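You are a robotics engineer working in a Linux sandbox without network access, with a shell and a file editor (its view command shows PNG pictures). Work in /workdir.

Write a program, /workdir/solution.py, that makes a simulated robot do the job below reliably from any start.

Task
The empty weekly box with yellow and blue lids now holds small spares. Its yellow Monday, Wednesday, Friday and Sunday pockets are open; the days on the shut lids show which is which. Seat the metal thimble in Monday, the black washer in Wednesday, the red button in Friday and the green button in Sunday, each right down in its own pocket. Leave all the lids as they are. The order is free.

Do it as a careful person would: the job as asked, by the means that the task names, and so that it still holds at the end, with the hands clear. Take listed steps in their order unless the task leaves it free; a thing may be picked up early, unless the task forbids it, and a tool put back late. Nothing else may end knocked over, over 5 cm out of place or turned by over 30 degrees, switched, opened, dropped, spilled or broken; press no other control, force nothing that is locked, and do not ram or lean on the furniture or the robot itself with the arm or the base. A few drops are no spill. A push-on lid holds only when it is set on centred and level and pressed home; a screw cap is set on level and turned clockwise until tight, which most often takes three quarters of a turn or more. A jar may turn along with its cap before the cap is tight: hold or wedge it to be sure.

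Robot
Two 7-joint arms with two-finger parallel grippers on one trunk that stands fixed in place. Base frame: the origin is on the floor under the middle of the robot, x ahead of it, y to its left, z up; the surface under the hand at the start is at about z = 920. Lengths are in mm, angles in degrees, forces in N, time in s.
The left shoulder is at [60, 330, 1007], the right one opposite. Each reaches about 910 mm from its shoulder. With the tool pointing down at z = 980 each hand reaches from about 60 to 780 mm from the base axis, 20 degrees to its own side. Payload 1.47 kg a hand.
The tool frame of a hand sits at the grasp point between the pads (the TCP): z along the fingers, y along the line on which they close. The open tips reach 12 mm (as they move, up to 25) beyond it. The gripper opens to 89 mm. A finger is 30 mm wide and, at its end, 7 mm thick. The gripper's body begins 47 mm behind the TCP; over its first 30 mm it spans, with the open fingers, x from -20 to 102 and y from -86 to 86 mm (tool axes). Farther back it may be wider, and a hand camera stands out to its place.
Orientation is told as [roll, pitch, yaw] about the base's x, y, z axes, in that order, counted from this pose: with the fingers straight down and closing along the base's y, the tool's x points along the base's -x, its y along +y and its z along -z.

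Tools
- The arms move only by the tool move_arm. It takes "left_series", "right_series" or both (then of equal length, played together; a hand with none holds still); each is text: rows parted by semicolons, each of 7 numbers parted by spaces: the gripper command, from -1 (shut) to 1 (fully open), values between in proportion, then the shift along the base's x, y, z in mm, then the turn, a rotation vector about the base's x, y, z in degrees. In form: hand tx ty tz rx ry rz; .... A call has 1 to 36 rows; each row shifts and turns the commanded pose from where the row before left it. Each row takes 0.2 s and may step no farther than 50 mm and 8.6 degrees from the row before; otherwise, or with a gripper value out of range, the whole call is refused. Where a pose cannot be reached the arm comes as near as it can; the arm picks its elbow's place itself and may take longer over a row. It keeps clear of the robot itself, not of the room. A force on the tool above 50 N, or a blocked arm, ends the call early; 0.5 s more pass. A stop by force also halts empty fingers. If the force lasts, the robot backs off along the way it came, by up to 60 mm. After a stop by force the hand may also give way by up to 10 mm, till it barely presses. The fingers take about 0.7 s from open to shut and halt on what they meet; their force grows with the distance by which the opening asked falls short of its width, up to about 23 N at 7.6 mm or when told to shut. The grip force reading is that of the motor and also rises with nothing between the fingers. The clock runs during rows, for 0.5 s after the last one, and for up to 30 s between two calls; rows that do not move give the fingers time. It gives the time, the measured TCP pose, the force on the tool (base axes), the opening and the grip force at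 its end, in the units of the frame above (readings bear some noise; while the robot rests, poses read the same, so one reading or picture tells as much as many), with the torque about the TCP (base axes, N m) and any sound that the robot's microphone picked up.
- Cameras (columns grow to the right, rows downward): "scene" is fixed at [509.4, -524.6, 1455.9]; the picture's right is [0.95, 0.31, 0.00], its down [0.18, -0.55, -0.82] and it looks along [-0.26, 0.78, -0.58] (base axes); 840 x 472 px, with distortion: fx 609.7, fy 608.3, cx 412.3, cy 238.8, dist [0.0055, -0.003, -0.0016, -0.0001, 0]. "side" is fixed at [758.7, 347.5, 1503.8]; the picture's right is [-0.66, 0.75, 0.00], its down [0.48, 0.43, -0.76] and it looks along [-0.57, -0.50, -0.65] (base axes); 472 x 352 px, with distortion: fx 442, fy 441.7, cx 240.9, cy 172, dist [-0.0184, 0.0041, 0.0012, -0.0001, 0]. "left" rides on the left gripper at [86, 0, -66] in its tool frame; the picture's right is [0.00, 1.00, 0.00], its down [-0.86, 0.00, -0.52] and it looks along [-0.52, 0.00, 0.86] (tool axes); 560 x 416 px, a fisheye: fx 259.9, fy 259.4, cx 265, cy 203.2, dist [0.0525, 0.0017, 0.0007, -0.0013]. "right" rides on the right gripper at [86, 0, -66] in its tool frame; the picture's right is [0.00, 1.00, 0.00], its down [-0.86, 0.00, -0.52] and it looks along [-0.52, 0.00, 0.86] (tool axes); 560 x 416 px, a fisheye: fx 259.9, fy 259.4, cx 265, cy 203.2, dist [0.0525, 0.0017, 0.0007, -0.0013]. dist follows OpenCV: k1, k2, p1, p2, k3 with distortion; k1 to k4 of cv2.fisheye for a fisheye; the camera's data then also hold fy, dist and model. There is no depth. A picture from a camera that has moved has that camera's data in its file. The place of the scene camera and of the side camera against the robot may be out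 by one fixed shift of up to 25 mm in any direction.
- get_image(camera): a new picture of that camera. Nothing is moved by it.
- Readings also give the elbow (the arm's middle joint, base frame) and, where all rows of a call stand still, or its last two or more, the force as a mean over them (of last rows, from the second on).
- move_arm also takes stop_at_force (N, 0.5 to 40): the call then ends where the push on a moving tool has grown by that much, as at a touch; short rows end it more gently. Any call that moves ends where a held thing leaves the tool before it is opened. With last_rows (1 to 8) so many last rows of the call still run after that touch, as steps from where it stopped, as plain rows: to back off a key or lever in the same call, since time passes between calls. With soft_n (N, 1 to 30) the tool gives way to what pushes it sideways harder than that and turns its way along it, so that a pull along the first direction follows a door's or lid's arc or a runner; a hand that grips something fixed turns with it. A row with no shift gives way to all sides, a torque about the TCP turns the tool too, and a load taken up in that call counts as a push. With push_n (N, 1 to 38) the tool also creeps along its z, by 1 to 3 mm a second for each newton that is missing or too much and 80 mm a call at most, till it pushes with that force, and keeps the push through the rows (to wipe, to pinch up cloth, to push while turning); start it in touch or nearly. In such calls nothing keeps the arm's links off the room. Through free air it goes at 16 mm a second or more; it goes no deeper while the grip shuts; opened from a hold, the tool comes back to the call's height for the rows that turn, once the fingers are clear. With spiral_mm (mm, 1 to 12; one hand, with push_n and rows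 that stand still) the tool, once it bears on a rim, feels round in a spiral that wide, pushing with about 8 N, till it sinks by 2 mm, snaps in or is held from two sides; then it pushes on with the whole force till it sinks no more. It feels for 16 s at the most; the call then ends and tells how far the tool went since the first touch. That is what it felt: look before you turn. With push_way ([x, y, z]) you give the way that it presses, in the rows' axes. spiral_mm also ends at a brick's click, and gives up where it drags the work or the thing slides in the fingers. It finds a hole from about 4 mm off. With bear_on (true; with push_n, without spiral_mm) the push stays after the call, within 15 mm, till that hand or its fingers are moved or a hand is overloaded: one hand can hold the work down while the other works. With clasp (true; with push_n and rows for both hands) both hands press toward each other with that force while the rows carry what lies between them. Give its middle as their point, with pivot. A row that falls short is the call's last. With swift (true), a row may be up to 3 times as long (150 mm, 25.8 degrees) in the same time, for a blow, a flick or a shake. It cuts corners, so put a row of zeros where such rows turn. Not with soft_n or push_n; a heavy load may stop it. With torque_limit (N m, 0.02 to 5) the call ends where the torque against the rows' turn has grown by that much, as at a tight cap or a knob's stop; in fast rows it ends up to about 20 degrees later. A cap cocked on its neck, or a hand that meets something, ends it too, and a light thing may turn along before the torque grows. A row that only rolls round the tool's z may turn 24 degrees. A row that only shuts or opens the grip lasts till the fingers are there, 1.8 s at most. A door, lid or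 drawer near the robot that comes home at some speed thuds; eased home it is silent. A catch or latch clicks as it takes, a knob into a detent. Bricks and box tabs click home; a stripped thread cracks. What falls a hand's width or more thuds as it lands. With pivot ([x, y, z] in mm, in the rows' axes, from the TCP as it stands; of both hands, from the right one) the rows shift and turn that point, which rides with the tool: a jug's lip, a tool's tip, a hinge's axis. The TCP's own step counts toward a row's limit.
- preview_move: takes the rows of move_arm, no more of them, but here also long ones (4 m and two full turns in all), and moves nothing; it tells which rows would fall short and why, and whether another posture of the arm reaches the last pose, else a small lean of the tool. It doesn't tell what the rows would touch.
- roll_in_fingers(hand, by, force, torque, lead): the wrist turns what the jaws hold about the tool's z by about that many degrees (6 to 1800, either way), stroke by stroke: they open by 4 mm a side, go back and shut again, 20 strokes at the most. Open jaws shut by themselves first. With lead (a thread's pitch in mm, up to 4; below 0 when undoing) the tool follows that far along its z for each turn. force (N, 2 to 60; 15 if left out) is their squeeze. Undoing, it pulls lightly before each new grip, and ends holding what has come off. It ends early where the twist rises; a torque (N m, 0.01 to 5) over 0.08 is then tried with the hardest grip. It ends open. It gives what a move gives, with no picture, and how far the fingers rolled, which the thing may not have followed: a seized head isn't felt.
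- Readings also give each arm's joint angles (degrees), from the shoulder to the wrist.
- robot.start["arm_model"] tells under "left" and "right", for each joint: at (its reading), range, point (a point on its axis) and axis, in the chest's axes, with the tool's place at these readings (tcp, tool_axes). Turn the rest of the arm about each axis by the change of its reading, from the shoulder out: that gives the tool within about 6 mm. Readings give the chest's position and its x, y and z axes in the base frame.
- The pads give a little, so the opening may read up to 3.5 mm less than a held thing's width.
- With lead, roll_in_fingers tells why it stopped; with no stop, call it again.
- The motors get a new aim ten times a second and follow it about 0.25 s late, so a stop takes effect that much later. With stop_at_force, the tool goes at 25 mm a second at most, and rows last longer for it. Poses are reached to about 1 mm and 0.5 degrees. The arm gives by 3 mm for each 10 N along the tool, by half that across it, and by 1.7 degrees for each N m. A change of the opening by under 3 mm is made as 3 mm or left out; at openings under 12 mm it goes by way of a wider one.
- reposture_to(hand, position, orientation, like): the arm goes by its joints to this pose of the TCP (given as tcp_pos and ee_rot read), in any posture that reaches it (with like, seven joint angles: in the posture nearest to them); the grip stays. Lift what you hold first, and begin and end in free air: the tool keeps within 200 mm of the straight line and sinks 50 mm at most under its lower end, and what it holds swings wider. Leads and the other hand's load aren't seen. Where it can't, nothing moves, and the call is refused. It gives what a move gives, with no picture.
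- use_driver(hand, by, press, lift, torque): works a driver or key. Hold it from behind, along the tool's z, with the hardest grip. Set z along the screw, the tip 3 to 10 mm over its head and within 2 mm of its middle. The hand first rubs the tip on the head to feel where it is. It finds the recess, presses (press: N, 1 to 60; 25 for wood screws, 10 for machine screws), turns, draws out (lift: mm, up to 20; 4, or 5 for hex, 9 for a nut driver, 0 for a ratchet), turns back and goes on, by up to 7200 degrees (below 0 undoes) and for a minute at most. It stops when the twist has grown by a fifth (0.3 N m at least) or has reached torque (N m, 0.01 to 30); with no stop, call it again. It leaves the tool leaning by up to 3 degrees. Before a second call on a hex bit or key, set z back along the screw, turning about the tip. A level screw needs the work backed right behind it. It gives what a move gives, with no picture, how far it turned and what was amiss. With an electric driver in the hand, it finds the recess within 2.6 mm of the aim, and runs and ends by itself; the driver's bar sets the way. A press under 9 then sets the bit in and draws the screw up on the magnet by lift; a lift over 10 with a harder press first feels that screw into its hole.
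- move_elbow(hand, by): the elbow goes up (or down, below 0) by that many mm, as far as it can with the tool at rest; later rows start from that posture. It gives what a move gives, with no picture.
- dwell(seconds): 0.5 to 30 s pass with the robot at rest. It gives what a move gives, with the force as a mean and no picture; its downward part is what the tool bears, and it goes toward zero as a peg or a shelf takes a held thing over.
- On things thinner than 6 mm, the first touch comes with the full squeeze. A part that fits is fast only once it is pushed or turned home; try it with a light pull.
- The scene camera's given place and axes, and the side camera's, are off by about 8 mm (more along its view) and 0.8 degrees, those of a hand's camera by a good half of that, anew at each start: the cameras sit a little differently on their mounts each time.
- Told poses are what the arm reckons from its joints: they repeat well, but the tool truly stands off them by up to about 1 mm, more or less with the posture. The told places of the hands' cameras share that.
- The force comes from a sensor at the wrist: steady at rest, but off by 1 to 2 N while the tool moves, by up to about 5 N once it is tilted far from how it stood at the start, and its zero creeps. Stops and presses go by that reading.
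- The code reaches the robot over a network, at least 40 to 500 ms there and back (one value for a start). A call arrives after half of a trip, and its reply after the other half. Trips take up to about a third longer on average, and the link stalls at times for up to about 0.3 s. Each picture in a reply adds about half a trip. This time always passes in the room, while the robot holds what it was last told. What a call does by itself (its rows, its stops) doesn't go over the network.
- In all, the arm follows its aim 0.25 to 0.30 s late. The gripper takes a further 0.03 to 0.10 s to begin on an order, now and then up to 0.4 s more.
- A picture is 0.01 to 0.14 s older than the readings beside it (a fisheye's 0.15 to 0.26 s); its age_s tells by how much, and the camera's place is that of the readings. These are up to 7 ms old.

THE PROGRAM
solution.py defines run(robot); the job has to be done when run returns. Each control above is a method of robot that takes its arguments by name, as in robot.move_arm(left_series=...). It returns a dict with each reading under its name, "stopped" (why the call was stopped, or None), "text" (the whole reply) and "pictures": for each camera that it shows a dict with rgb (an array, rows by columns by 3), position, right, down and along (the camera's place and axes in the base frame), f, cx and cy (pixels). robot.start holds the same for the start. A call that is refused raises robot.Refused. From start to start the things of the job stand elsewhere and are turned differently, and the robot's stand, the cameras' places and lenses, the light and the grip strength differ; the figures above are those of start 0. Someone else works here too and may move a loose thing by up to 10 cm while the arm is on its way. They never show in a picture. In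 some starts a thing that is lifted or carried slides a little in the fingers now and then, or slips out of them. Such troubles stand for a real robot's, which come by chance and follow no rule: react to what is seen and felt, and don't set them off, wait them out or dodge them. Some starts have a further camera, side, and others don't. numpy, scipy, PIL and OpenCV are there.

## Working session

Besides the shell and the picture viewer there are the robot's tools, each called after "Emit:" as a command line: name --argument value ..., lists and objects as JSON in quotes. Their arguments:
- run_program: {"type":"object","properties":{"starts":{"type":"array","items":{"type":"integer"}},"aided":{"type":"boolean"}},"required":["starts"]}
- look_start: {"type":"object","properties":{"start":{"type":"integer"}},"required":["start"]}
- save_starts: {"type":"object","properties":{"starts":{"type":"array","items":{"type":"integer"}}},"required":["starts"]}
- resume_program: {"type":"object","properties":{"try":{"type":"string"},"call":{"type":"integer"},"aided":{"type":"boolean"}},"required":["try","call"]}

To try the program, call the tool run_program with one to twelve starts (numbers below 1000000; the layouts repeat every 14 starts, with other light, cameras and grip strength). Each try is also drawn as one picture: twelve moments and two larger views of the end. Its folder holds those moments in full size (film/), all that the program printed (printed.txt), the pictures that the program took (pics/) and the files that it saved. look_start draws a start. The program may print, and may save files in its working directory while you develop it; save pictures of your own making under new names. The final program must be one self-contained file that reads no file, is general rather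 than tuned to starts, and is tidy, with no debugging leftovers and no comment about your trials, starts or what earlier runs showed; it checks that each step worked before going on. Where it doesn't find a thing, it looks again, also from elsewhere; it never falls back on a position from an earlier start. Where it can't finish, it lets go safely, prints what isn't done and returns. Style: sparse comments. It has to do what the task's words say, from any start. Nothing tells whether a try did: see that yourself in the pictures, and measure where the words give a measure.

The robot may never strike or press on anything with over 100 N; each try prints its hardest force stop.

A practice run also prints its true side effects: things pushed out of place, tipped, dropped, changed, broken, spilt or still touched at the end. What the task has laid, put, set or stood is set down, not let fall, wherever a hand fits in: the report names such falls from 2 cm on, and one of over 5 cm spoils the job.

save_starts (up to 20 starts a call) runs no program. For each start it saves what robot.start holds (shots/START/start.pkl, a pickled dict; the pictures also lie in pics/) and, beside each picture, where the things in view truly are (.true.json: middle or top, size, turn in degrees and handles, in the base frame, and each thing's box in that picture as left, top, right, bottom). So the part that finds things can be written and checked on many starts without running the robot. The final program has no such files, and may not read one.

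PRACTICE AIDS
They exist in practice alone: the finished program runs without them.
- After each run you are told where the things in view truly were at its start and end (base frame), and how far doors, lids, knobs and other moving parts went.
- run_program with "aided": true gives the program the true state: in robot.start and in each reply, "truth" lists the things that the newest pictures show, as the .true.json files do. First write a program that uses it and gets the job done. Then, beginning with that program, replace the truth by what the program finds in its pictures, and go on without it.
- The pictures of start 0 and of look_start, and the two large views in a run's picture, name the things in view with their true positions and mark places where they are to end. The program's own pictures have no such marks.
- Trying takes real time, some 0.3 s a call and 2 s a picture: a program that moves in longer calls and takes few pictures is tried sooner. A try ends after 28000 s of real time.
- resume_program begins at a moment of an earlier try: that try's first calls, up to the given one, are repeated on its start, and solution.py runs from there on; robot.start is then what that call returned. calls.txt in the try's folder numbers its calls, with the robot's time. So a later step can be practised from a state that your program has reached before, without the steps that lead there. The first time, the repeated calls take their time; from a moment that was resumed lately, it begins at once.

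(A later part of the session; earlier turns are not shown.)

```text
truly, at the start (base frame, mm): thimble middle [462.0, 157.0, 930.0], turned 177.0 degrees; monday morning cell top [469.0, 96.0, 922.0], turned -90.0 degrees; tap washer middle [376.0, -70.0, 922.0], turned -59.0 degrees; wednesday morning cell top [469.0, 32.0, 922.0], turned -90.0 degrees; red coat button middle [371.0, 14.0, 922.0], turned -44.0 degrees; friday morning cell top [469.0, -32.0, 922.0], turned -90.0 degrees; green coat button middle [358.0, -125.0, 922.0], turned -71.0 degrees; sunday morning cell top [469.0, -96.0, 922.0], turned -90.0 degrees; bottle cork middle [380.0, -220.0, 937.0], turned -90.0 degrees; sunday morning lid middle [485.0, -96.0, 960.0], turned to 85.0 degrees (shut 0.0, open 85.0); saturday morning lid middle [466.0, -64.0, 939.0], turned to -0.0 degrees (shut 0.0, open 85.0); friday morning lid middle [485.0, -32.0, 960.0], turned to 85.0 degrees (shut 0.0, open 85.0); sunday evening lid middle [513.0, -96.0, 939.0], turned to -0.0 degrees (shut 0.0, open 85.0); saturday evening lid middle [513.0, -64.0, 939.0], turned to -0.0 degrees (shut 0.0, open 85.0); thursday morning lid middle [467.0, 0.0, 939.0], turned to -0.0 degrees (shut 0.0, open 85.0); friday evening lid middle [513.0, -32.0, 939.0], turned to -0.0 degrees (shut 0.0, open 85.0)
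truly, at the end (base frame, mm): thimble middle [470.0, 90.0, 932.0], turned 173.0 degrees; monday morning cell top [469.0, 96.0, 922.0], turned -90.0 degrees; tap washer middle [469.0, 32.0, 924.0], turned -63.0 degrees; wednesday morning cell top [469.0, 32.0, 922.0], turned -90.0 degrees; red coat button middle [470.0, -32.0, 924.0], turned -49.0 degrees; friday morning cell top [469.0, -32.0, 922.0], turned -90.0 degrees; green coat button middle [470.0, -96.0, 924.0], turned -70.0 degrees; sunday morning cell top [469.0, -96.0, 922.0], turned -90.0 degrees; bottle cork middle [380.0, -220.0, 937.0], turned -90.0 degrees; kitchen scale tare button middle [374.0, 645.0, 939.0], slid to -0.0 (shut 0.0, open 2.0); brass pestle middle [572.0, -238.0, 936.0], turned 179.0 degrees; chilled lamb cube middle [601.0, 450.0, 937.0], turned 180.0 degrees; sour cherry middle [612.0, -451.0, 934.0], turned 139.0 degrees; sunday morning lid middle [485.0, -96.0, 960.0], turned to 85.0 degrees (shut 0.0, open 85.0); monday morning lid middle [485.0, 96.0, 960.0], turned to 85.0 degrees (shut 0.0, open 85.0); walnut middle [612.0, 281.0, 939.0], turned -144.0 degrees
truly, parts that move: sunday morning lid turns from 0 (shut) to 85 (open) degrees: 85 at the start, 85 to 85 on the way, 85 at the end; saturday morning lid turns from 0 (shut) to 85 (open) degrees: -0 at the start, -0 to -0 on the way, -0 at the end; friday morning lid turns from 0 (shut) to 85 (open) degrees: 85 at the start, 85 to 85 on the way, 85 at the end; sunday evening lid turns from 0 (shut) to 85 (open) degrees: -0 at the start, -0 to -0 on the way, -0 at the end; saturday evening lid turns from 0 (shut) to 85 (open) degrees: -0 at the start, -0 to -0 on the way, -0 at the end; thursday morning lid turns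 from 0 (shut) to 85 (open) degrees: -0 at the start, -0 to -0 on the way, -0 at the end; friday evening lid turns from 0 (shut) to 85 (open) degrees: -0 at the start, -0 to -0 on the way, -0 at the end; monday morning lid turns from 0 (shut) to 85 (open) degrees: 85 at the start, 85 to 85 on the way, 85 at the end
All four things are seated.

start 10405: the program ran to its end; ended at 161 s after 138 calls; force stops 0; side effects: none; picture: runs/036_start10405/film.png
truly, at the start (base frame, mm): thimble middle [395.0, 44.0, 930.0], turned -156.0 degrees; monday morning cell top [519.0, 46.0, 922.0], turned -90.0 degrees; tap washer middle [363.0, -104.0, 922.0], turned -62.0 degrees; wednesday morning cell top [519.0, -18.0, 922.0], turned -90.0 degrees; red coat button middle [397.0, -19.0, 922.0], turned 17.0 degrees; friday morning cell top [519.0, -82.0, 922.0], turned -90.0 degrees; green coat button middle [369.0, -230.0, 922.0], turned 37.0 degrees; sunday morning cell top [519.0, -146.0, 922.0], turned -90.0 degrees; bottle cork middle [430.0, -270.0, 937.0], turned -90.0 degrees; sunday morning lid middle [535.0, -146.0, 960.0], turned to 85.0 degrees (shut 0.0, open 85.0); saturday morning lid middle [516.0, -114.0, 939.0], turned to -0.0 degrees (shut 0.0, open 85.0); friday morning lid middle [535.0, -82.0, 960.0], turned to 85.0 degrees (shut 0.0, open 85.0); monday morning lid middle [535.0, 46.0, 960.0], turned to 85.0 degrees (shut 0.0, open 85.0); thursday morning lid middle [516.0, -50.0, 939.0], turned to -0.0 degrees (shut 0.0, open 85.0); tuesday morning lid middle [517.0, 14.0, 939.0], turned to -0.0 degrees (shut 0.0, open 85.0); wednesday morning lid middle [535.0, -18.0, 960.0], turned to 85.0 degrees (shut 0.0, open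 85.0)
truly, at the end (base frame, mm): thimble middle [512.0, 41.0, 932.0], turned -167.0 degrees; monday morning cell top [519.0, 46.0, 922.0], turned -90.0 degrees; tap washer middle [520.0, -18.0, 924.0], turned -63.0 degrees; wednesday morning cell top [519.0, -18.0, 922.0], turned -90.0 degrees; red coat button middle [517.0, -83.0, 924.0], turned 18.0 degrees; friday morning cell top [519.0, -82.0, 922.0], turned -90.0 degrees; green coat button middle [519.0, -146.0, 924.0], turned 31.0 degrees; sunday morning cell top [519.0, -146.0, 922.0], turned -90.0 degrees; bottle cork middle [430.0, -270.0, 937.0], turned -90.0 degrees; kitchen scale tare button middle [424.0, 595.0, 939.0], slid to -0.0 (shut 0.0, open 2.0); sunday morning lid middle [535.0, -146.0, 960.0], turned to 85.0 degrees (shut 0.0, open 85.0); brass pestle middle [622.0, -288.0, 936.0], turned 179.0 degrees; saturday morning lid middle [516.0, -114.0, 939.0], turned to -0.0 degrees (shut 0.0, open 85.0); kitchen scale middle [510.0, 650.0, 929.0], turned -90.0 degrees; chilled lamb cube middle [651.0, 400.0, 937.0], turned 180.0 degrees; sunday evening lid middle [563.0, -146.0, 939.0], turned to -0.0 degrees (shut 0.0, open 85.0)
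truly, parts that move: sunday morning lid turns from 0 (shut) to 85 (open) degrees: 85 at the start, 85 to 85 on the way, 85 at the end; saturday morning lid turns from 0 (shut) to 85 (open) degrees: -0 at the start, -0 to -0 on the way, -0 at the end; friday morning lid turns from 0 (shut) to 85 (open) degrees: 85 at the start, 85 to 85 on the way, 85 at the end; monday morning lid turns from 0 (shut) to 85 (open) degrees: 85 at the start, 85 to 85 on the way, 85 at the end; thursday morning lid turns from 0 (shut) to 85 (open) degrees: -0 at the start, -0 to -0 on the way, -0 at the end; tuesday morning lid turns from 0 (shut) to 85 (open) degrees: -0 at the start, -0 to -0 on the way, -0 at the end; wednesday morning lid turns from 0 (shut) to 85 (open) degrees: 85 at the start, 85 to 85 on the way, 85 at the end; monday evening lid turns from 0 (shut) to 85 (open) degrees: -0 at the start, -0 to -0 on the way, -0 at the end
thimble: it is no longer where it was seen
All four things are seated.

start 10506: the program ran to its end; ended at 210 s after 134 calls; force stops 0; side effects: none; picture: runs/036_start10506/film.png
truly, at the start (base frame, mm): thimble middle [380.0, 189.0, 930.0], turned -86.0 degrees; monday morning cell top [519.0, 96.0, 922.0], turned -90.0 degrees; tap washer middle [466.0, 23.0, 922.0], turned 58.0 degrees; wednesday morning cell top [519.0, 32.0, 922.0], turned -90.0 degrees; red coat button middle [452.0, 104.0, 922.0], turned -28.0 degrees; friday morning cell top [519.0, -32.0, 922.0], turned -90.0 degrees; green coat button middle [409.0, -146.0, 922.0], turned 136.0 degrees; sunday morning cell top [519.0, -96.0, 922.0], turned -90.0 degrees; bottle cork middle [430.0, -220.0, 937.0], turned -90.0 degrees;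 sunday morning lid middle [535.0, -96.0, 960.0], turned to 85.0 degrees (shut 0.0, open 85.0); saturday morning lid middle [516.0, -64.0, 939.0], turned to -0.0 degrees (shut 0.0, open 85.0); friday morning lid middle [535.0, -32.0, 960.0], turned to 85.0 degrees (shut 0.0, open 85.0); sunday evening lid middle [563.0, -96.0, 939.0], turned to -0.0 degrees (shut 0.0, open 85.0); thursday morning lid middle [517.0, 0.0, 939.0], turned to -0.0 degrees (shut 0.0, open 85.0); saturday evening lid middle [563.0, -64.0, 939.0], turned to -0.0 degrees (shut 0.0, open 85.0); wednesday morning lid middle [535.0, 32.0, 960.0], turned to 85.0 degrees (shut 0.0, open 85.0)
truly, at the end (base frame, mm): thimble middle [519.0, 94.0, 932.0], turned -81.0 degrees; monday morning cell top [519.0, 96.0, 922.0], turned -90.0 degrees; tap washer middle [519.0, 31.0, 924.0], turned 60.0 degrees; wednesday morning cell top [519.0, 32.0, 922.0], turned -90.0 degrees; red coat button middle [520.0, -32.0, 924.0], turned -27.0 degrees; friday morning cell top [519.0, -32.0, 922.0], turned -90.0 degrees; green coat button middle [517.0, -94.0, 924.0], turned 134.0 degrees; sunday morning cell top [519.0, -96.0, 922.0], turned -90.0 degrees; bottle cork middle [430.0, -220.0, 937.0], turned -90.0 degrees; kitchen scale tare button middle [424.0, 645.0, 939.0], slid to -0.0 (shut 0.0, open 2.0); brass pestle middle [622.0, -238.0, 936.0], turned 179.0 degrees; monday morning lid middle [535.0, 96.0, 960.0], turned to 85.0 degrees (shut 0.0, open 85.0); sunday morning lid middle [535.0, -96.0, 960.0], turned to 85.0 degrees (shut 0.0, open 85.0); chilled lamb cube middle [651.0, 450.0, 937.0], turned 180.0 degrees; sour cherry middle [662.0, -451.0, 934.0], turned 139.0 degrees; walnut middle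 [662.0, 281.0, 939.0], turned -144.0 degrees
truly, parts that move: sunday morning lid turns from 0 (shut) to 85 (open) degrees: 85 at the start, 85 to 85 on the way, 85 at the end; saturday morning lid turns from 0 (shut) to 85 (open) degrees: -0 at the start, -0 to -0 on the way, -0 at the end; friday morning lid turns from 0 (shut) to 85 (open) degrees: 85 at the start, 85 to 85 on the way, 85 at the end; sunday evening lid turns from 0 (shut) to 85 (open) degrees: -0 at the start, -0 to -0 on the way, -0 at the end; thursday morning lid turns from 0 (shut) to 85 (open) degrees: -0 at the start, -0 to -0 on the way, -0 at the end; saturday evening lid turns from 0 (shut) to 85 (open) degrees: -0 at the start, -0 to -0 on the way, -0 at the end; wednesday morning lid turns from 0 (shut) to 85 (open) degrees: 85 at the start, 85 to 85 on the way, 85 at the end; monday morning lid turns from 0 (shut) to 85 (open) degrees: 85 at the start, 85 to 85 on the way, 85 at the end
All four things are seated.

start 10607: the program ran to its end; ended at 211 s after 138 calls; force stops 0; side effects: none; picture: runs/036_start10607/film.png
truly, at the start (base frame, mm): thimble middle [362.0, 69.0, 930.0], turned 26.0 degrees; monday morning cell top [519.0, 96.0, 922.0], turned -90.0 degrees; tap washer middle [392.0, -6.0, 922.0], turned 109.0 degrees; wednesday morning cell top [519.0, 32.0, 922.0], turned -90.0 degrees; red coat button middle [453.0, 20.0, 922.0], turned 0.0 degrees; friday morning cell top [519.0, -32.0, 922.0], turned -90.0 degrees; green coat button middle [411.0, -67.0, 922.0], turned 22.0 degrees; sunday morning cell top [519.0, -96.0, 922.0], turned -90.0 degrees; monday morning lid middle [535.0, 96.0, 960.0], turned to 85.0 degrees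 (shut 0.0, open 85.0); tuesday morning lid middle [517.0, 64.0, 939.0], turned to -0.0 degrees (shut 0.0, open 85.0); wednesday morning lid middle [535.0, 32.0, 960.0], turned to 85.0 degrees (shut 0.0, open 85.0); monday evening lid middle [564.0, 96.0, 939.0], turned to -0.0 degrees (shut 0.0, open 85.0); thursday morning lid middle [517.0, 0.0, 939.0], turned to -0.0 degrees (shut 0.0, open 85.0); tuesday evening lid middle [564.0, 64.0, 939.0], turned to -0.0 degrees (shut 0.0, open 85.0); wednesday evening lid middle [564.0, 32.0, 939.0], turned to -0.0 degrees (shut 0.0, open 85.0); friday morning lid middle [535.0, -32.0, 960.0], turned to 85.0 degrees (shut 0.0, open 85.0)
truly, at the end (base frame, mm): thimble middle [520.0, 100.0, 932.0], turned 27.0 degrees; monday morning cell top [519.0, 96.0, 922.0], turned -90.0 degrees; tap washer middle [518.0, 32.0, 924.0], turned 109.0 degrees; wednesday morning cell top [519.0, 32.0, 922.0], turned -90.0 degrees; red coat button middle [515.0, -33.0, 924.0], turned 0.0 degrees; friday morning cell top [519.0, -32.0, 922.0], turned -90.0 degrees; green coat button middle [518.0, -97.0, 924.0], turned 24.0 degrees; sunday morning cell top [519.0, -96.0, 922.0], turned -90.0 degrees; bottle cork middle [430.0, -220.0, 937.0], turned -90.0 degrees; kitchen scale tare button middle [424.0, 645.0, 939.0], slid to -0.0 (shut 0.0, open 2.0); brass pestle middle [622.0, -238.0, 936.0], turned 179.0 degrees; monday morning lid middle [535.0, 96.0, 960.0], turned to 85.0 degrees (shut 0.0, open 85.0); sunday morning lid middle [535.0, -96.0, 960.0], turned to 85.0 degrees (shut 0.0, open 85.0); chilled lamb cube middle [651.0, 450.0, 937.0], turned 180.0 degrees; sour cherry middle [662.0, -451.0, 934.0], turned 139.0 degrees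; walnut middle [662.0, 281.0, 939.0], turned -144.0 degrees
truly, parts that move: monday morning lid turns from 0 (shut) to 85 (open) degrees: 85 at the start, 85 to 85 on the way, 85 at the end; tuesday morning lid turns from 0 (shut) to 85 (open) degrees: -0 at the start, -0 to -0 on the way, -0 at the end; wednesday morning lid turns from 0 (shut) to 85 (open) degrees: 85 at the start, 85 to 85 on the way, 85 at the end; monday evening lid turns from 0 (shut) to 85 (open) degrees: -0 at the start, -0 to -0 on the way, -0 at the end; thursday morning lid turns from 0 (shut) to 85 (open) degrees: -0 at the start, -0 to -0 on the way, -0 at the end; tuesday evening lid turns from 0 (shut) to 85 (open) degrees: -0 at the start, -0 to -0 on the way, -0 at the end; wednesday evening lid turns from 0 (shut) to 85 (open) degrees: -0 at the start, -0 to -0 on the way, -0 at the end; friday morning lid turns from 0 (shut) to 85 (open) degrees: 85 at the start, 85 to 85 on the way, 85 at the end
thimble: it is no longer where it was seen
All four things are seated.

start 10708: the program ran to its end; ended at 155 s after 133 calls; force stops 0; side effects: none; picture: runs/036_start10708/film.png
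truly, at the start (base frame, mm): thimble middle [494.0, 184.0, 930.0], turned 57.0 degrees; monday morning cell top [519.0, 96.0, 922.0], turned -90.0 degrees; tap washer middle [402.0, -14.0, 922.0], turned -92.0 degrees; wednesday morning cell top [519.0, 32.0, 922.0], turned -90.0 degrees; red coat button middle [385.0, 91.0, 922.0], turned 64.0 degrees; friday morning cell top [519.0, -32.0, 922.0], turned -90.0 degrees; green coat button middle [449.0, -168.0, 922.0], turned 41.0 degrees; sunday morning cell top [519.0, -96.0, 922.0], turned -90.0 degrees; bottle cork middle [430.0, -220.0, 937.0], turned -90.0 degrees; sunday morning lid middle [535.0, -96.0, 960.0], turned to 85.0 degrees (shut 0.0, open 85.0); saturday morning lid middle [516.0, -64.0, 939.0], turned to -0.0 degrees (shut 0.0, open 85.0); friday morning lid middle [535.0, -32.0, 960.0], turned to 85.0 degrees (shut 0.0, open 85.0); thursday morning lid middle [517.0, 0.0, 939.0], turned to -0.0 degrees (shut 0.0, open 85.0); monday morning lid middle [535.0, 96.0, 960.0], turned to 85.0 degrees (shut 0.0, open 85.0); sunday evening lid middle [563.0, -96.0, 939.0], turned to -0.0 degrees (shut 0.0, open 85.0); saturday evening lid middle [563.0, -64.0, 939.0], turned to -0.0 degrees (shut 0.0, open 85.0)
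truly, at the end (base frame, mm): thimble middle [521.0, 94.0, 932.0], turned 63.0 degrees; monday morning cell top [519.0, 96.0, 922.0], turned -90.0 degrees; tap washer middle [519.0, 31.0, 924.0], turned -98.0 degrees; wednesday morning cell top [519.0, 32.0, 922.0], turned -90.0 degrees; red coat button middle [516.0, -35.0, 924.0], turned 64.0 degrees; friday morning cell top [519.0, -32.0, 922.0], turned -90.0 degrees; green coat button middle [518.0, -95.0, 924.0], turned 45.0 degrees; sunday morning cell top [519.0, -96.0, 922.0], turned -90.0 degrees; bottle cork middle [430.0, -220.0, 937.0], turned -90.0 degrees; brass pestle middle [622.0, -238.0, 936.0], turned 179.0 degrees; sunday morning lid middle [535.0, -96.0, 960.0], turned to 85.0 degrees (shut 0.0, open 85.0); monday morning lid middle [535.0, 96.0, 960.0], turned to 85.0 degrees (shut 0.0, open 85.0); chilled lamb cube middle [651.0, 450.0, 937.0], turned 180.0 degrees; sour cherry middle [662.0, -451.0, 934.0], turned 139.0 degrees; walnut middle [662.0, 281.0, 939.0], turned -144.0 degrees; walnut middle [648.0, 238.0, 939.0], turned -72.0 degrees
truly, parts that move: sunday morning lid turns from 0 (shut) to 85 (open) degrees: 85 at the start, 85 to 85 on the way, 85 at the end; saturday morning lid turns from 0 (shut) to 85 (open) degrees: -0 at the start, -0 to -0 on the way, -0 at the end; friday morning lid turns from 0 (shut) to 85 (open) degrees: 85 at the start, 85 to 85 on the way, 85 at the end; thursday morning lid turns from 0 (shut) to 85 (open) degrees: -0 at the start, -0 to -0 on the way, -0 at the end; monday morning lid turns from 0 (shut) to 85 (open) degrees: 85 at the start, 85 to 85 on the way, 85 at the end; sunday evening lid turns from 0 (shut) to 85 (open) degrees: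 -0 at the start, -0 to -0 on the way, -0 at the end; saturday evening lid turns from 0 (shut) to 85 (open) degrees: -0 at the start, -0 to -0 on the way, -0 at the end; tuesday morning lid turns from 0 (shut) to 85 (open) degrees: -0 at the start, -0 to -0 on the way, -0 at the end
All four things are seated.

start 10809: the program ran to its end; ended at 132 s after 120 calls; force stops 0; side effects: none; picture: runs/036_start10809/film.png
truly, at the start (base frame, mm): thimble middle [425.0, 266.0, 930.0], turned 46.0 degrees; monday morning cell top [469.0, 146.0, 922.0], turned -90.0 degrees; tap washer middle [356.0, 12.0, 922.0], turned 59.0 degrees; wednesday morning cell top [469.0, 82.0, 922.0], turned -90.0 degrees; red coat button middle [342.0, 171.0, 922.0], turned 39.0 degrees; friday morning cell top [469.0, 18.0, 922.0], turned -90.0 degrees; green coat button middle [396.0, -31.0, 922.0], turned 47.0 degrees; sunday morning cell top [469.0, -46.0, 922.0], turned -90.0 degrees; sunday morning lid middle [485.0, -46.0, 960.0], turned to 85.0 degrees (shut 0.0, open 85.0); friday morning lid middle [485.0, 18.0, 960.0], turned to 85.0 degrees (shut 0.0, open 85.0); saturday morning lid middle [467.0, -14.0, 939.0], turned to -0.0 degrees (shut 0.0, open 85.0); monday morning lid middle [485.0, 146.0, 960.0], turned to 85.0 degrees (shut 0.0, open 85.0); sunday evening lid middle [514.0, -46.0, 939.0], turned to -0.0 degrees (shut 0.0, open 85.0); thursday morning lid middle [467.0, 50.0, 939.0], turned to -0.0 degrees (shut 0.0, open 85.0); bottle cork middle [380.0, -170.0, 937.0], turned -90.0 degrees; saturday evening lid middle [514.0, -14.0, 939.0], turned to -0.0 degrees (shut 0.0, open 85.0)
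truly, at the end (base frame, mm): thimble middle [474.0, 146.0, 932.0], turned 12.0 degrees; monday morning cell top [469.0, 146.0, 922.0], turned -90.0 degrees; tap washer middle [468.0, 82.0, 924.0], turned 62.0 degrees; wednesday morning cell top [469.0, 82.0, 922.0], turned -90.0 degrees; red coat button middle [468.0, 17.0, 924.0], turned 41.0 degrees; friday morning cell top [469.0, 18.0, 922.0], turned -90.0 degrees; green coat button middle [467.0, -46.0, 924.0], turned 44.0 degrees; sunday morning cell top [469.0, -46.0, 922.0], turned -90.0 degrees; bottle cork middle [380.0, -170.0, 937.0], turned -90.0 degrees; monday morning lid middle [485.0, 146.0, 960.0], turned to 85.0 degrees (shut 0.0, open 85.0); walnut middle [598.0, 288.0, 939.0], turned -72.0 degrees; tuesday morning lid middle [466.0, 114.0, 939.0], turned to -0.0 degrees (shut 0.0, open 85.0); sour cherry middle [612.0, -401.0, 934.0], turned 139.0 degrees; walnut middle [612.0, 332.0, 939.0], turned -144.0 degrees; monday evening lid middle [513.0, 146.0, 939.0], turned to -0.0 degrees (shut 0.0, open 85.0); sour cherry middle [614.0, -427.0, 934.0], turned -119.0 degrees
truly, parts that move: sunday morning lid turns from 0 (shut) to 85 (open) degrees: 85 at the start, 85 to 85 on the way, 85 at the end; friday morning lid turns from 0 (shut) to 85 (open) degrees: 85 at the start, 85 to 85 on the way, 85 at the end; saturday morning lid turns from 0 (shut) to 85 (open) degrees: -0 at the start, -0 to -0 on the way, -0 at the end; monday morning lid turns from 0 (shut) to 85 (open) degrees: 85 at the start, 85 to 85 on the way, 85 at the end; sunday evening lid turns from 0 (shut) to 85 (open) degrees: -0 at the start, -0 to -0 on the way, -0 at the end; thursday morning lid turns from 0 (shut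) to 85 (open) degrees: -0 at the start, -0 to -0 on the way, -0 at the end; saturday evening lid turns from 0 (shut) to 85 (open) degrees: -0 at the start, -0 to -0 on the way, -0 at the end; tuesday morning lid turns from 0 (shut) to 85 (open) degrees: -0 at the start, -0 to -0 on the way, -0 at the end
All four things are seated.

start 10910: the program ran to its end; ended at 155 s after 132 calls; force stops 0; side effects: none; picture: runs/036_start10910/film.png
truly, at the start (base frame, mm): thimble middle [434.0, 131.0, 930.0], turned -52.0 degrees; monday morning cell top [569.0, 46.0, 922.0], turned -90.0 degrees; tap washer middle [467.0, -32.0, 922.0], turned -148.0 degrees; wednesday morning cell top [569.0, -18.0, 922.0], turned -90.0 degrees; red coat button middle [431.0, 40.0, 922.0], turned -146.0 degrees; friday morning cell top [569.0, -82.0, 922.0], turned -90.0 degrees; green coat button middle [567.0, -195.0, 922.0], turned 115.0 degrees; sunday morning cell top [569.0, -146.0, 922.0], turned -90.0 degrees; bottle cork middle [480.0, -270.0, 937.0], turned -90.0 degrees; monday morning lid middle [585.0, 46.0, 960.0], turned to 85.0 degrees (shut 0.0, open 85.0); sunday morning lid middle [585.0, -146.0, 960.0], turned to 85.0 degrees (shut 0.0, open 85.0); saturday morning lid middle [566.0, -114.0, 939.0], turned to -0.0 degrees (shut 0.0, open 85.0); tuesday morning lid middle [567.0, 14.0, 939.0], turned to -0.0 degrees (shut 0.0, open 85.0); friday morning lid middle [585.0, -82.0, 960.0], turned to 85.0 degrees (shut 0.0, open 85.0); wednesday morning lid middle [585.0, -18.0, 960.0], turned to 85.0 degrees (shut 0.0, open 85.0); thursday morning lid middle [566.0, -50.0, 939.0], turned to -0.0 degrees (shut 0.0, open 85.0)
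truly, at the end (base frame, mm): thimble middle [564.0, 44.0, 932.0], turned -51.0 degrees; monday morning cell top [569.0, 46.0, 922.0], turned -90.0 degrees; tap washer middle [570.0, -19.0, 924.0], turned -152.0 degrees; wednesday morning cell top [569.0, -18.0, 922.0], turned -90.0 degrees; red coat button middle [569.0, -84.0, 924.0], turned -147.0 degrees; friday morning cell top [569.0, -82.0, 922.0], turned -90.0 degrees; green coat button middle [569.0, -144.0, 924.0], turned -151.0 degrees; sunday morning cell top [569.0, -146.0, 922.0], turned -90.0 degrees; bottle cork middle [480.0, -270.0, 937.0], turned -90.0 degrees; kitchen scale tare button middle [474.0, 595.0, 939.0], slid to -0.0 (shut 0.0, open 2.0); sunday morning lid middle [585.0, -146.0, 960.0], turned to 85.0 degrees (shut 0.0, open 85.0); saturday morning lid middle [566.0, -114.0, 939.0], turned to -0.0 degrees (shut 0.0, open 85.0); kitchen scale middle [560.0, 650.0, 929.0], turned -90.0 degrees; brass pestle middle [672.0, -288.0, 936.0], turned 179.0 degrees; sunday evening lid middle [613.0, -146.0, 939.0], turned to -0.0 degrees (shut 0.0, open 85.0)
truly, parts that move: monday morning lid turns from 0 (shut) to 85 (open) degrees: 85 at the start, 85 to 85 on the way, 85 at the end; sunday morning lid turns from 0 (shut) to 85 (open) degrees: 85 at the start, 85 to 85 on the way, 85 at the end; saturday morning lid turns from 0 (shut) to 85 (open) degrees: -0 at the start, -0 to -0 on the way, -0 at the end; tuesday morning lid turns from 0 (shut) to 85 (open) degrees: -0 at the start, -0 to -0 on the way, -0 at the end; friday morning lid turns from 0 (shut) to 85 (open) degrees: 85 at the start, 85 to 85 on the way, 85 at the end; wednesday morning lid turns from 0 (shut) to 85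 (open) degrees: 85 at the start, 85 to 85 on the way, 85 at the end; thursday morning lid turns from 0 (shut) to 85 (open) degrees: -0 at the start, -0 to -0 on the way, -0 at the end; monday evening lid turns from 0 (shut) to 85 (open) degrees: -0 at the start, -0 to -0 on the way, -0 at the end
All four things are seated.

start 11011: the program ran to its end; ended at 147 s after 130 calls; force stops 0; side effects: none; picture: runs/036_start11011/film.png
truly, at the start (base frame, mm): thimble middle [405.0, 95.0, 930.0], turned 120.0 degrees; monday morning cell top [519.0, 96.0, 922.0], turned -90.0 degrees; tap washer middle [389.0, 28.0, 922.0], turned 75.0 degrees; wednesday morning cell top [519.0, 32.0, 922.0], turned -90.0 degrees; red coat button middle [463.0, 47.0, 922.0], turned -81.0 degrees; friday morning cell top [519.0, -32.0, 922.0], turned -90.0 degrees; green coat button middle [394.0, -11.0, 922.0], turned 47.0 degrees; sunday morning cell top [519.0, -96.0, 922.0], turned -90.0 degrees; bottle cork middle [430.0, -220.0, 937.0], turned -90.0 degrees; sunday morning lid middle [535.0, -96.0, 960.0], turned to 85.0 degrees (shut 0.0, open 85.0); saturday morning lid middle [516.0, -64.0, 939.0], turned to -0.0 degrees (shut 0.0, open 85.0); friday morning lid middle [535.0, -32.0, 960.0], turned to 85.0 degrees (shut 0.0, open 85.0); sunday evening lid middle [563.0, -96.0, 939.0], turned to -0.0 degrees (shut 0.0, open 85.0); thursday morning lid middle [517.0, 0.0, 939.0], turned to -0.0 degrees (shut 0.0, open 85.0); saturday evening lid middle [563.0, -64.0, 939.0], turned to -0.0 degrees (shut 0.0, open 85.0); monday morning lid middle [535.0, 96.0, 960.0], turned to 85.0 degrees (shut 0.0, open 85.0)
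truly, at the end (base frame, mm): thimble middle [513.0, 97.0, 932.0], turned 119.0 degrees; monday morning cell top [519.0, 96.0, 922.0], turned -90.0 degrees; tap washer middle [518.0, 32.0, 924.0], turned 104.0 degrees; wednesday morning cell top [519.0, 32.0, 922.0], turned -90.0 degrees; red coat button middle [517.0, -32.0, 924.0], turned -82.0 degrees; friday morning cell top [519.0, -32.0, 922.0], turned -90.0 degrees; green coat button middle [519.0, -96.0, 924.0], turned 41.0 degrees; sunday morning cell top [519.0, -96.0, 922.0], turned -90.0 degrees; bottle cork middle [430.0, -220.0, 937.0], turned -90.0 degrees; brass pestle middle [622.0, -238.0, 936.0], turned 179.0 degrees; monday morning lid middle [535.0, 96.0, 960.0], turned to 85.0 degrees (shut 0.0, open 85.0); sunday morning lid middle [535.0, -96.0, 960.0], turned to 85.0 degrees (shut 0.0, open 85.0); chilled lamb cube middle [651.0, 450.0, 937.0], turned 180.0 degrees; sour cherry middle [662.0, -451.0, 934.0], turned 139.0 degrees; walnut middle [662.0, 281.0, 939.0], turned -144.0 degrees; walnut middle [648.0, 238.0, 939.0], turned -72.0 degrees
truly, parts that move: sunday morning lid turns from 0 (shut) to 85 (open) degrees: 85 at the start, 85 to 85 on the way, 85 at the end; saturday morning lid turns from 0 (shut) to 85 (open) degrees: -0 at the start, -0 to -0 on the way, -0 at the end; friday morning lid turns from 0 (shut) to 85 (open) degrees: 85 at the start, 85 to 85 on the way, 85 at the end; sunday evening lid turns from 0 (shut) to 85 (open) degrees: -0 at the start, -0 to -0 on the way, -0 at the end; thursday morning lid turns from 0 (shut) to 85 (open) degrees: -0 at the start, -0 to -0 on the way, -0 at the end; saturday evening lid turns from 0 (shut) to 85 (open) degrees: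 -0 at the start, -0 to -0 on the way, -0 at the end; monday morning lid turns from 0 (shut) to 85 (open) degrees: 85 at the start, 85 to 85 on the way, 85 at the end; tuesday morning lid turns from 0 (shut) to 85 (open) degrees: -0 at the start, -0 to -0 on the way, -0 at the end
All four things are seated.

start 11112: the program ran to its end; ended at 173 s after 126 calls; force stops 0; side effects: none; picture: runs/036_start11112/film.png
truly, at the start (base frame, mm): thimble middle [510.0, 155.0, 930.0], turned 163.0 degrees; monday morning cell top [569.0, 146.0, 922.0], turned -90.0 degrees; tap washer middle [435.0, 8.0, 922.0], turned 55.0 degrees; wednesday morning cell top [569.0, 82.0, 922.0], turned -90.0 degrees; red coat button middle [428.0, 80.0, 922.0], turned -87.0 degrees; friday morning cell top [569.0, 18.0, 922.0], turned -90.0 degrees; green coat button middle [501.0, -13.0, 922.0], turned -79.0 degrees; sunday morning cell top [569.0, -46.0, 922.0], turned -90.0 degrees; bottle cork middle [480.0, -170.0, 937.0], turned -90.0 degrees; sunday morning lid middle [585.0, -46.0, 960.0], turned to 85.0 degrees (shut 0.0, open 85.0); saturday morning lid middle [566.0, -14.0, 939.0], turned to -0.0 degrees (shut 0.0, open 85.0); friday morning lid middle [585.0, 18.0, 960.0], turned to 85.0 degrees (shut 0.0, open 85.0); thursday morning lid middle [567.0, 50.0, 939.0], turned to -0.0 degrees (shut 0.0, open 85.0); sunday evening lid middle [613.0, -46.0, 939.0], turned to -0.0 degrees (shut 0.0, open 85.0); wednesday morning lid middle [585.0, 82.0, 960.0], turned to 85.0 degrees (shut 0.0, open 85.0); saturday evening lid middle [613.0, -14.0, 939.0], turned to -0.0 degrees (shut 0.0, open 85.0)
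truly, at the end (base frame, mm): thimble middle [567.0, 146.0, 932.0], turned 165.0 degrees; monday morning cell top [569.0, 146.0, 922.0], turned -90.0 degrees; tap washer middle [569.0, 82.0, 924.0], turned 55.0 degrees; wednesday morning cell top [569.0, 82.0, 922.0], turned -90.0 degrees; red coat button middle [570.0, 17.0, 924.0], turned -85.0 degrees; friday morning cell top [569.0, 18.0, 922.0], turned -90.0 degrees; green coat button middle [568.0, -46.0, 924.0], turned -80.0 degrees; sunday morning cell top [569.0, -46.0, 922.0], turned -90.0 degrees; bottle cork middle [480.0, -170.0, 937.0], turned -90.0 degrees; monday morning lid middle [585.0, 146.0, 960.0], turned to 85.0 degrees (shut 0.0, open 85.0); kitchen scale tare button middle [474.0, 695.0, 939.0], slid to -0.0 (shut 0.0, open 2.0); tuesday morning lid middle [567.0, 114.0, 939.0], turned to -0.0 degrees (shut 0.0, open 85.0); monday evening lid middle [614.0, 146.0, 939.0], turned to -0.0 degrees (shut 0.0, open 85.0)
truly, parts that move: sunday morning lid turns from 0 (shut) to 85 (open) degrees: 85 at the start, 85 to 85 on the way, 85 at the end; saturday morning lid turns from 0 (shut) to 85 (open) degrees: -0 at the start, -0 to -0 on the way, -0 at the end; friday morning lid turns from 0 (shut) to 85 (open) degrees: 85 at the start, 85 to 85 on the way, 85 at the end; thursday morning lid turns from 0 (shut) to 85 (open) degrees: -0 at the start, -0 to -0 on the way, -0 at the end; sunday evening lid turns from 0 (shut) to 85 (open) degrees: -0 at the start, -0 to -0 on the way, -0 at the end; wednesday morning lid turns from 0 (shut) to 85 (open) degrees: 85 at the start, 85 to 85 on the way, 85 at the end; saturday evening lid turns from 0 (shut) to 85 (open) degrees: -0 at the start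, -0 to -0 on the way, -0 at the end; monday morning lid turns from 0 (shut) to 85 (open) degrees: 85 at the start, 85 to 85 on the way, 85 at the end
All four things are seated.
```

View /workdir/runs/036_start10405/film.png

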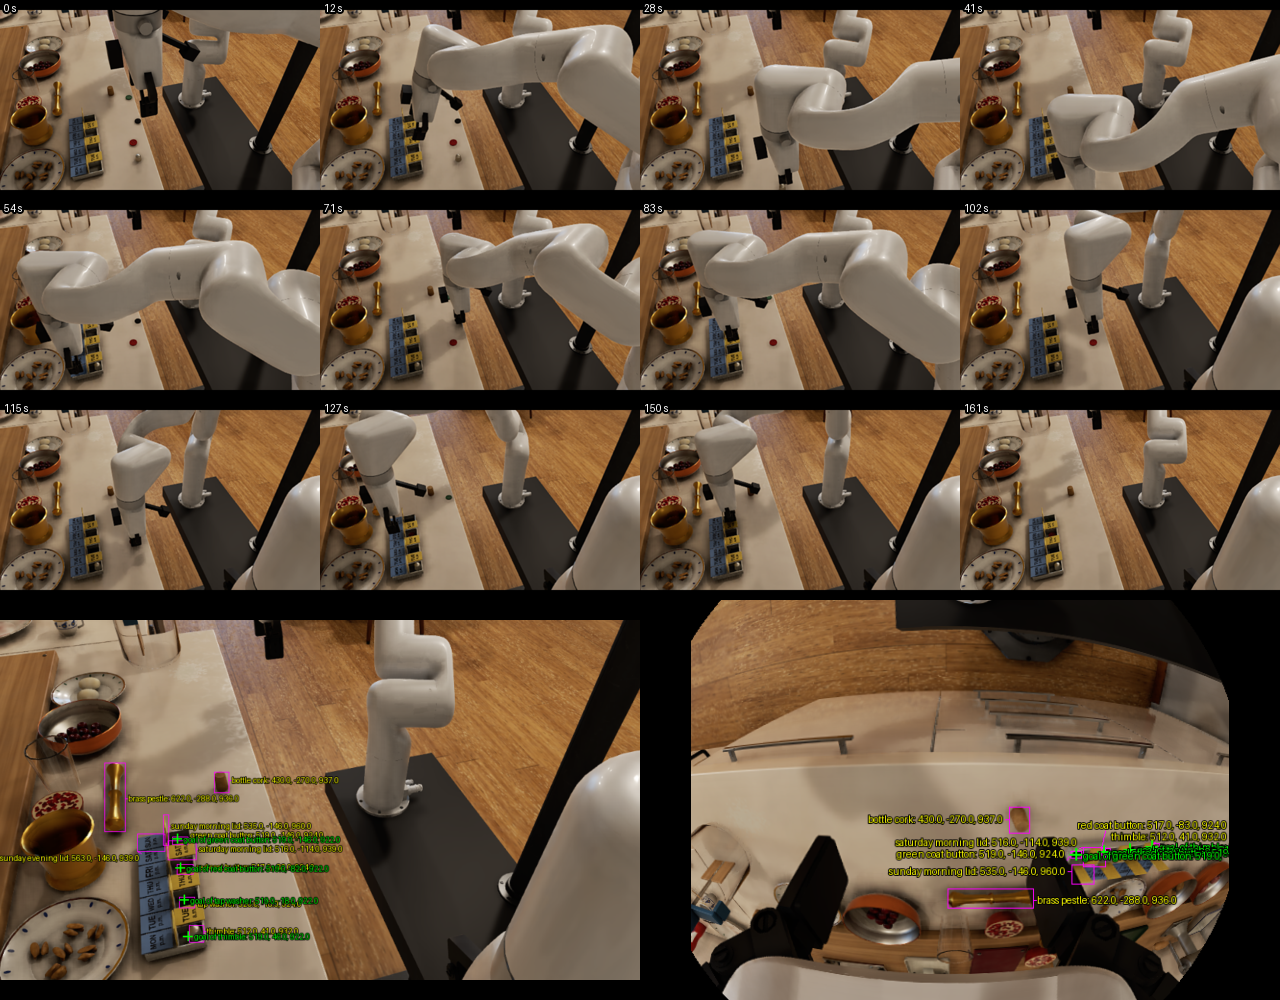

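```bash
cd /workdir && cat dev/vis.py dev/ctl.py | cmp - solution.py && echo same; grep -h . runs/036_*/printed.txt | sort | uniq -c; ls runs/036_start10405
```

```text
same
     12 All four things are seated.
      3 thimble: it is no longer where it was seen
calls.txt
film
film.png
pics
printed.txt
solution.py
```

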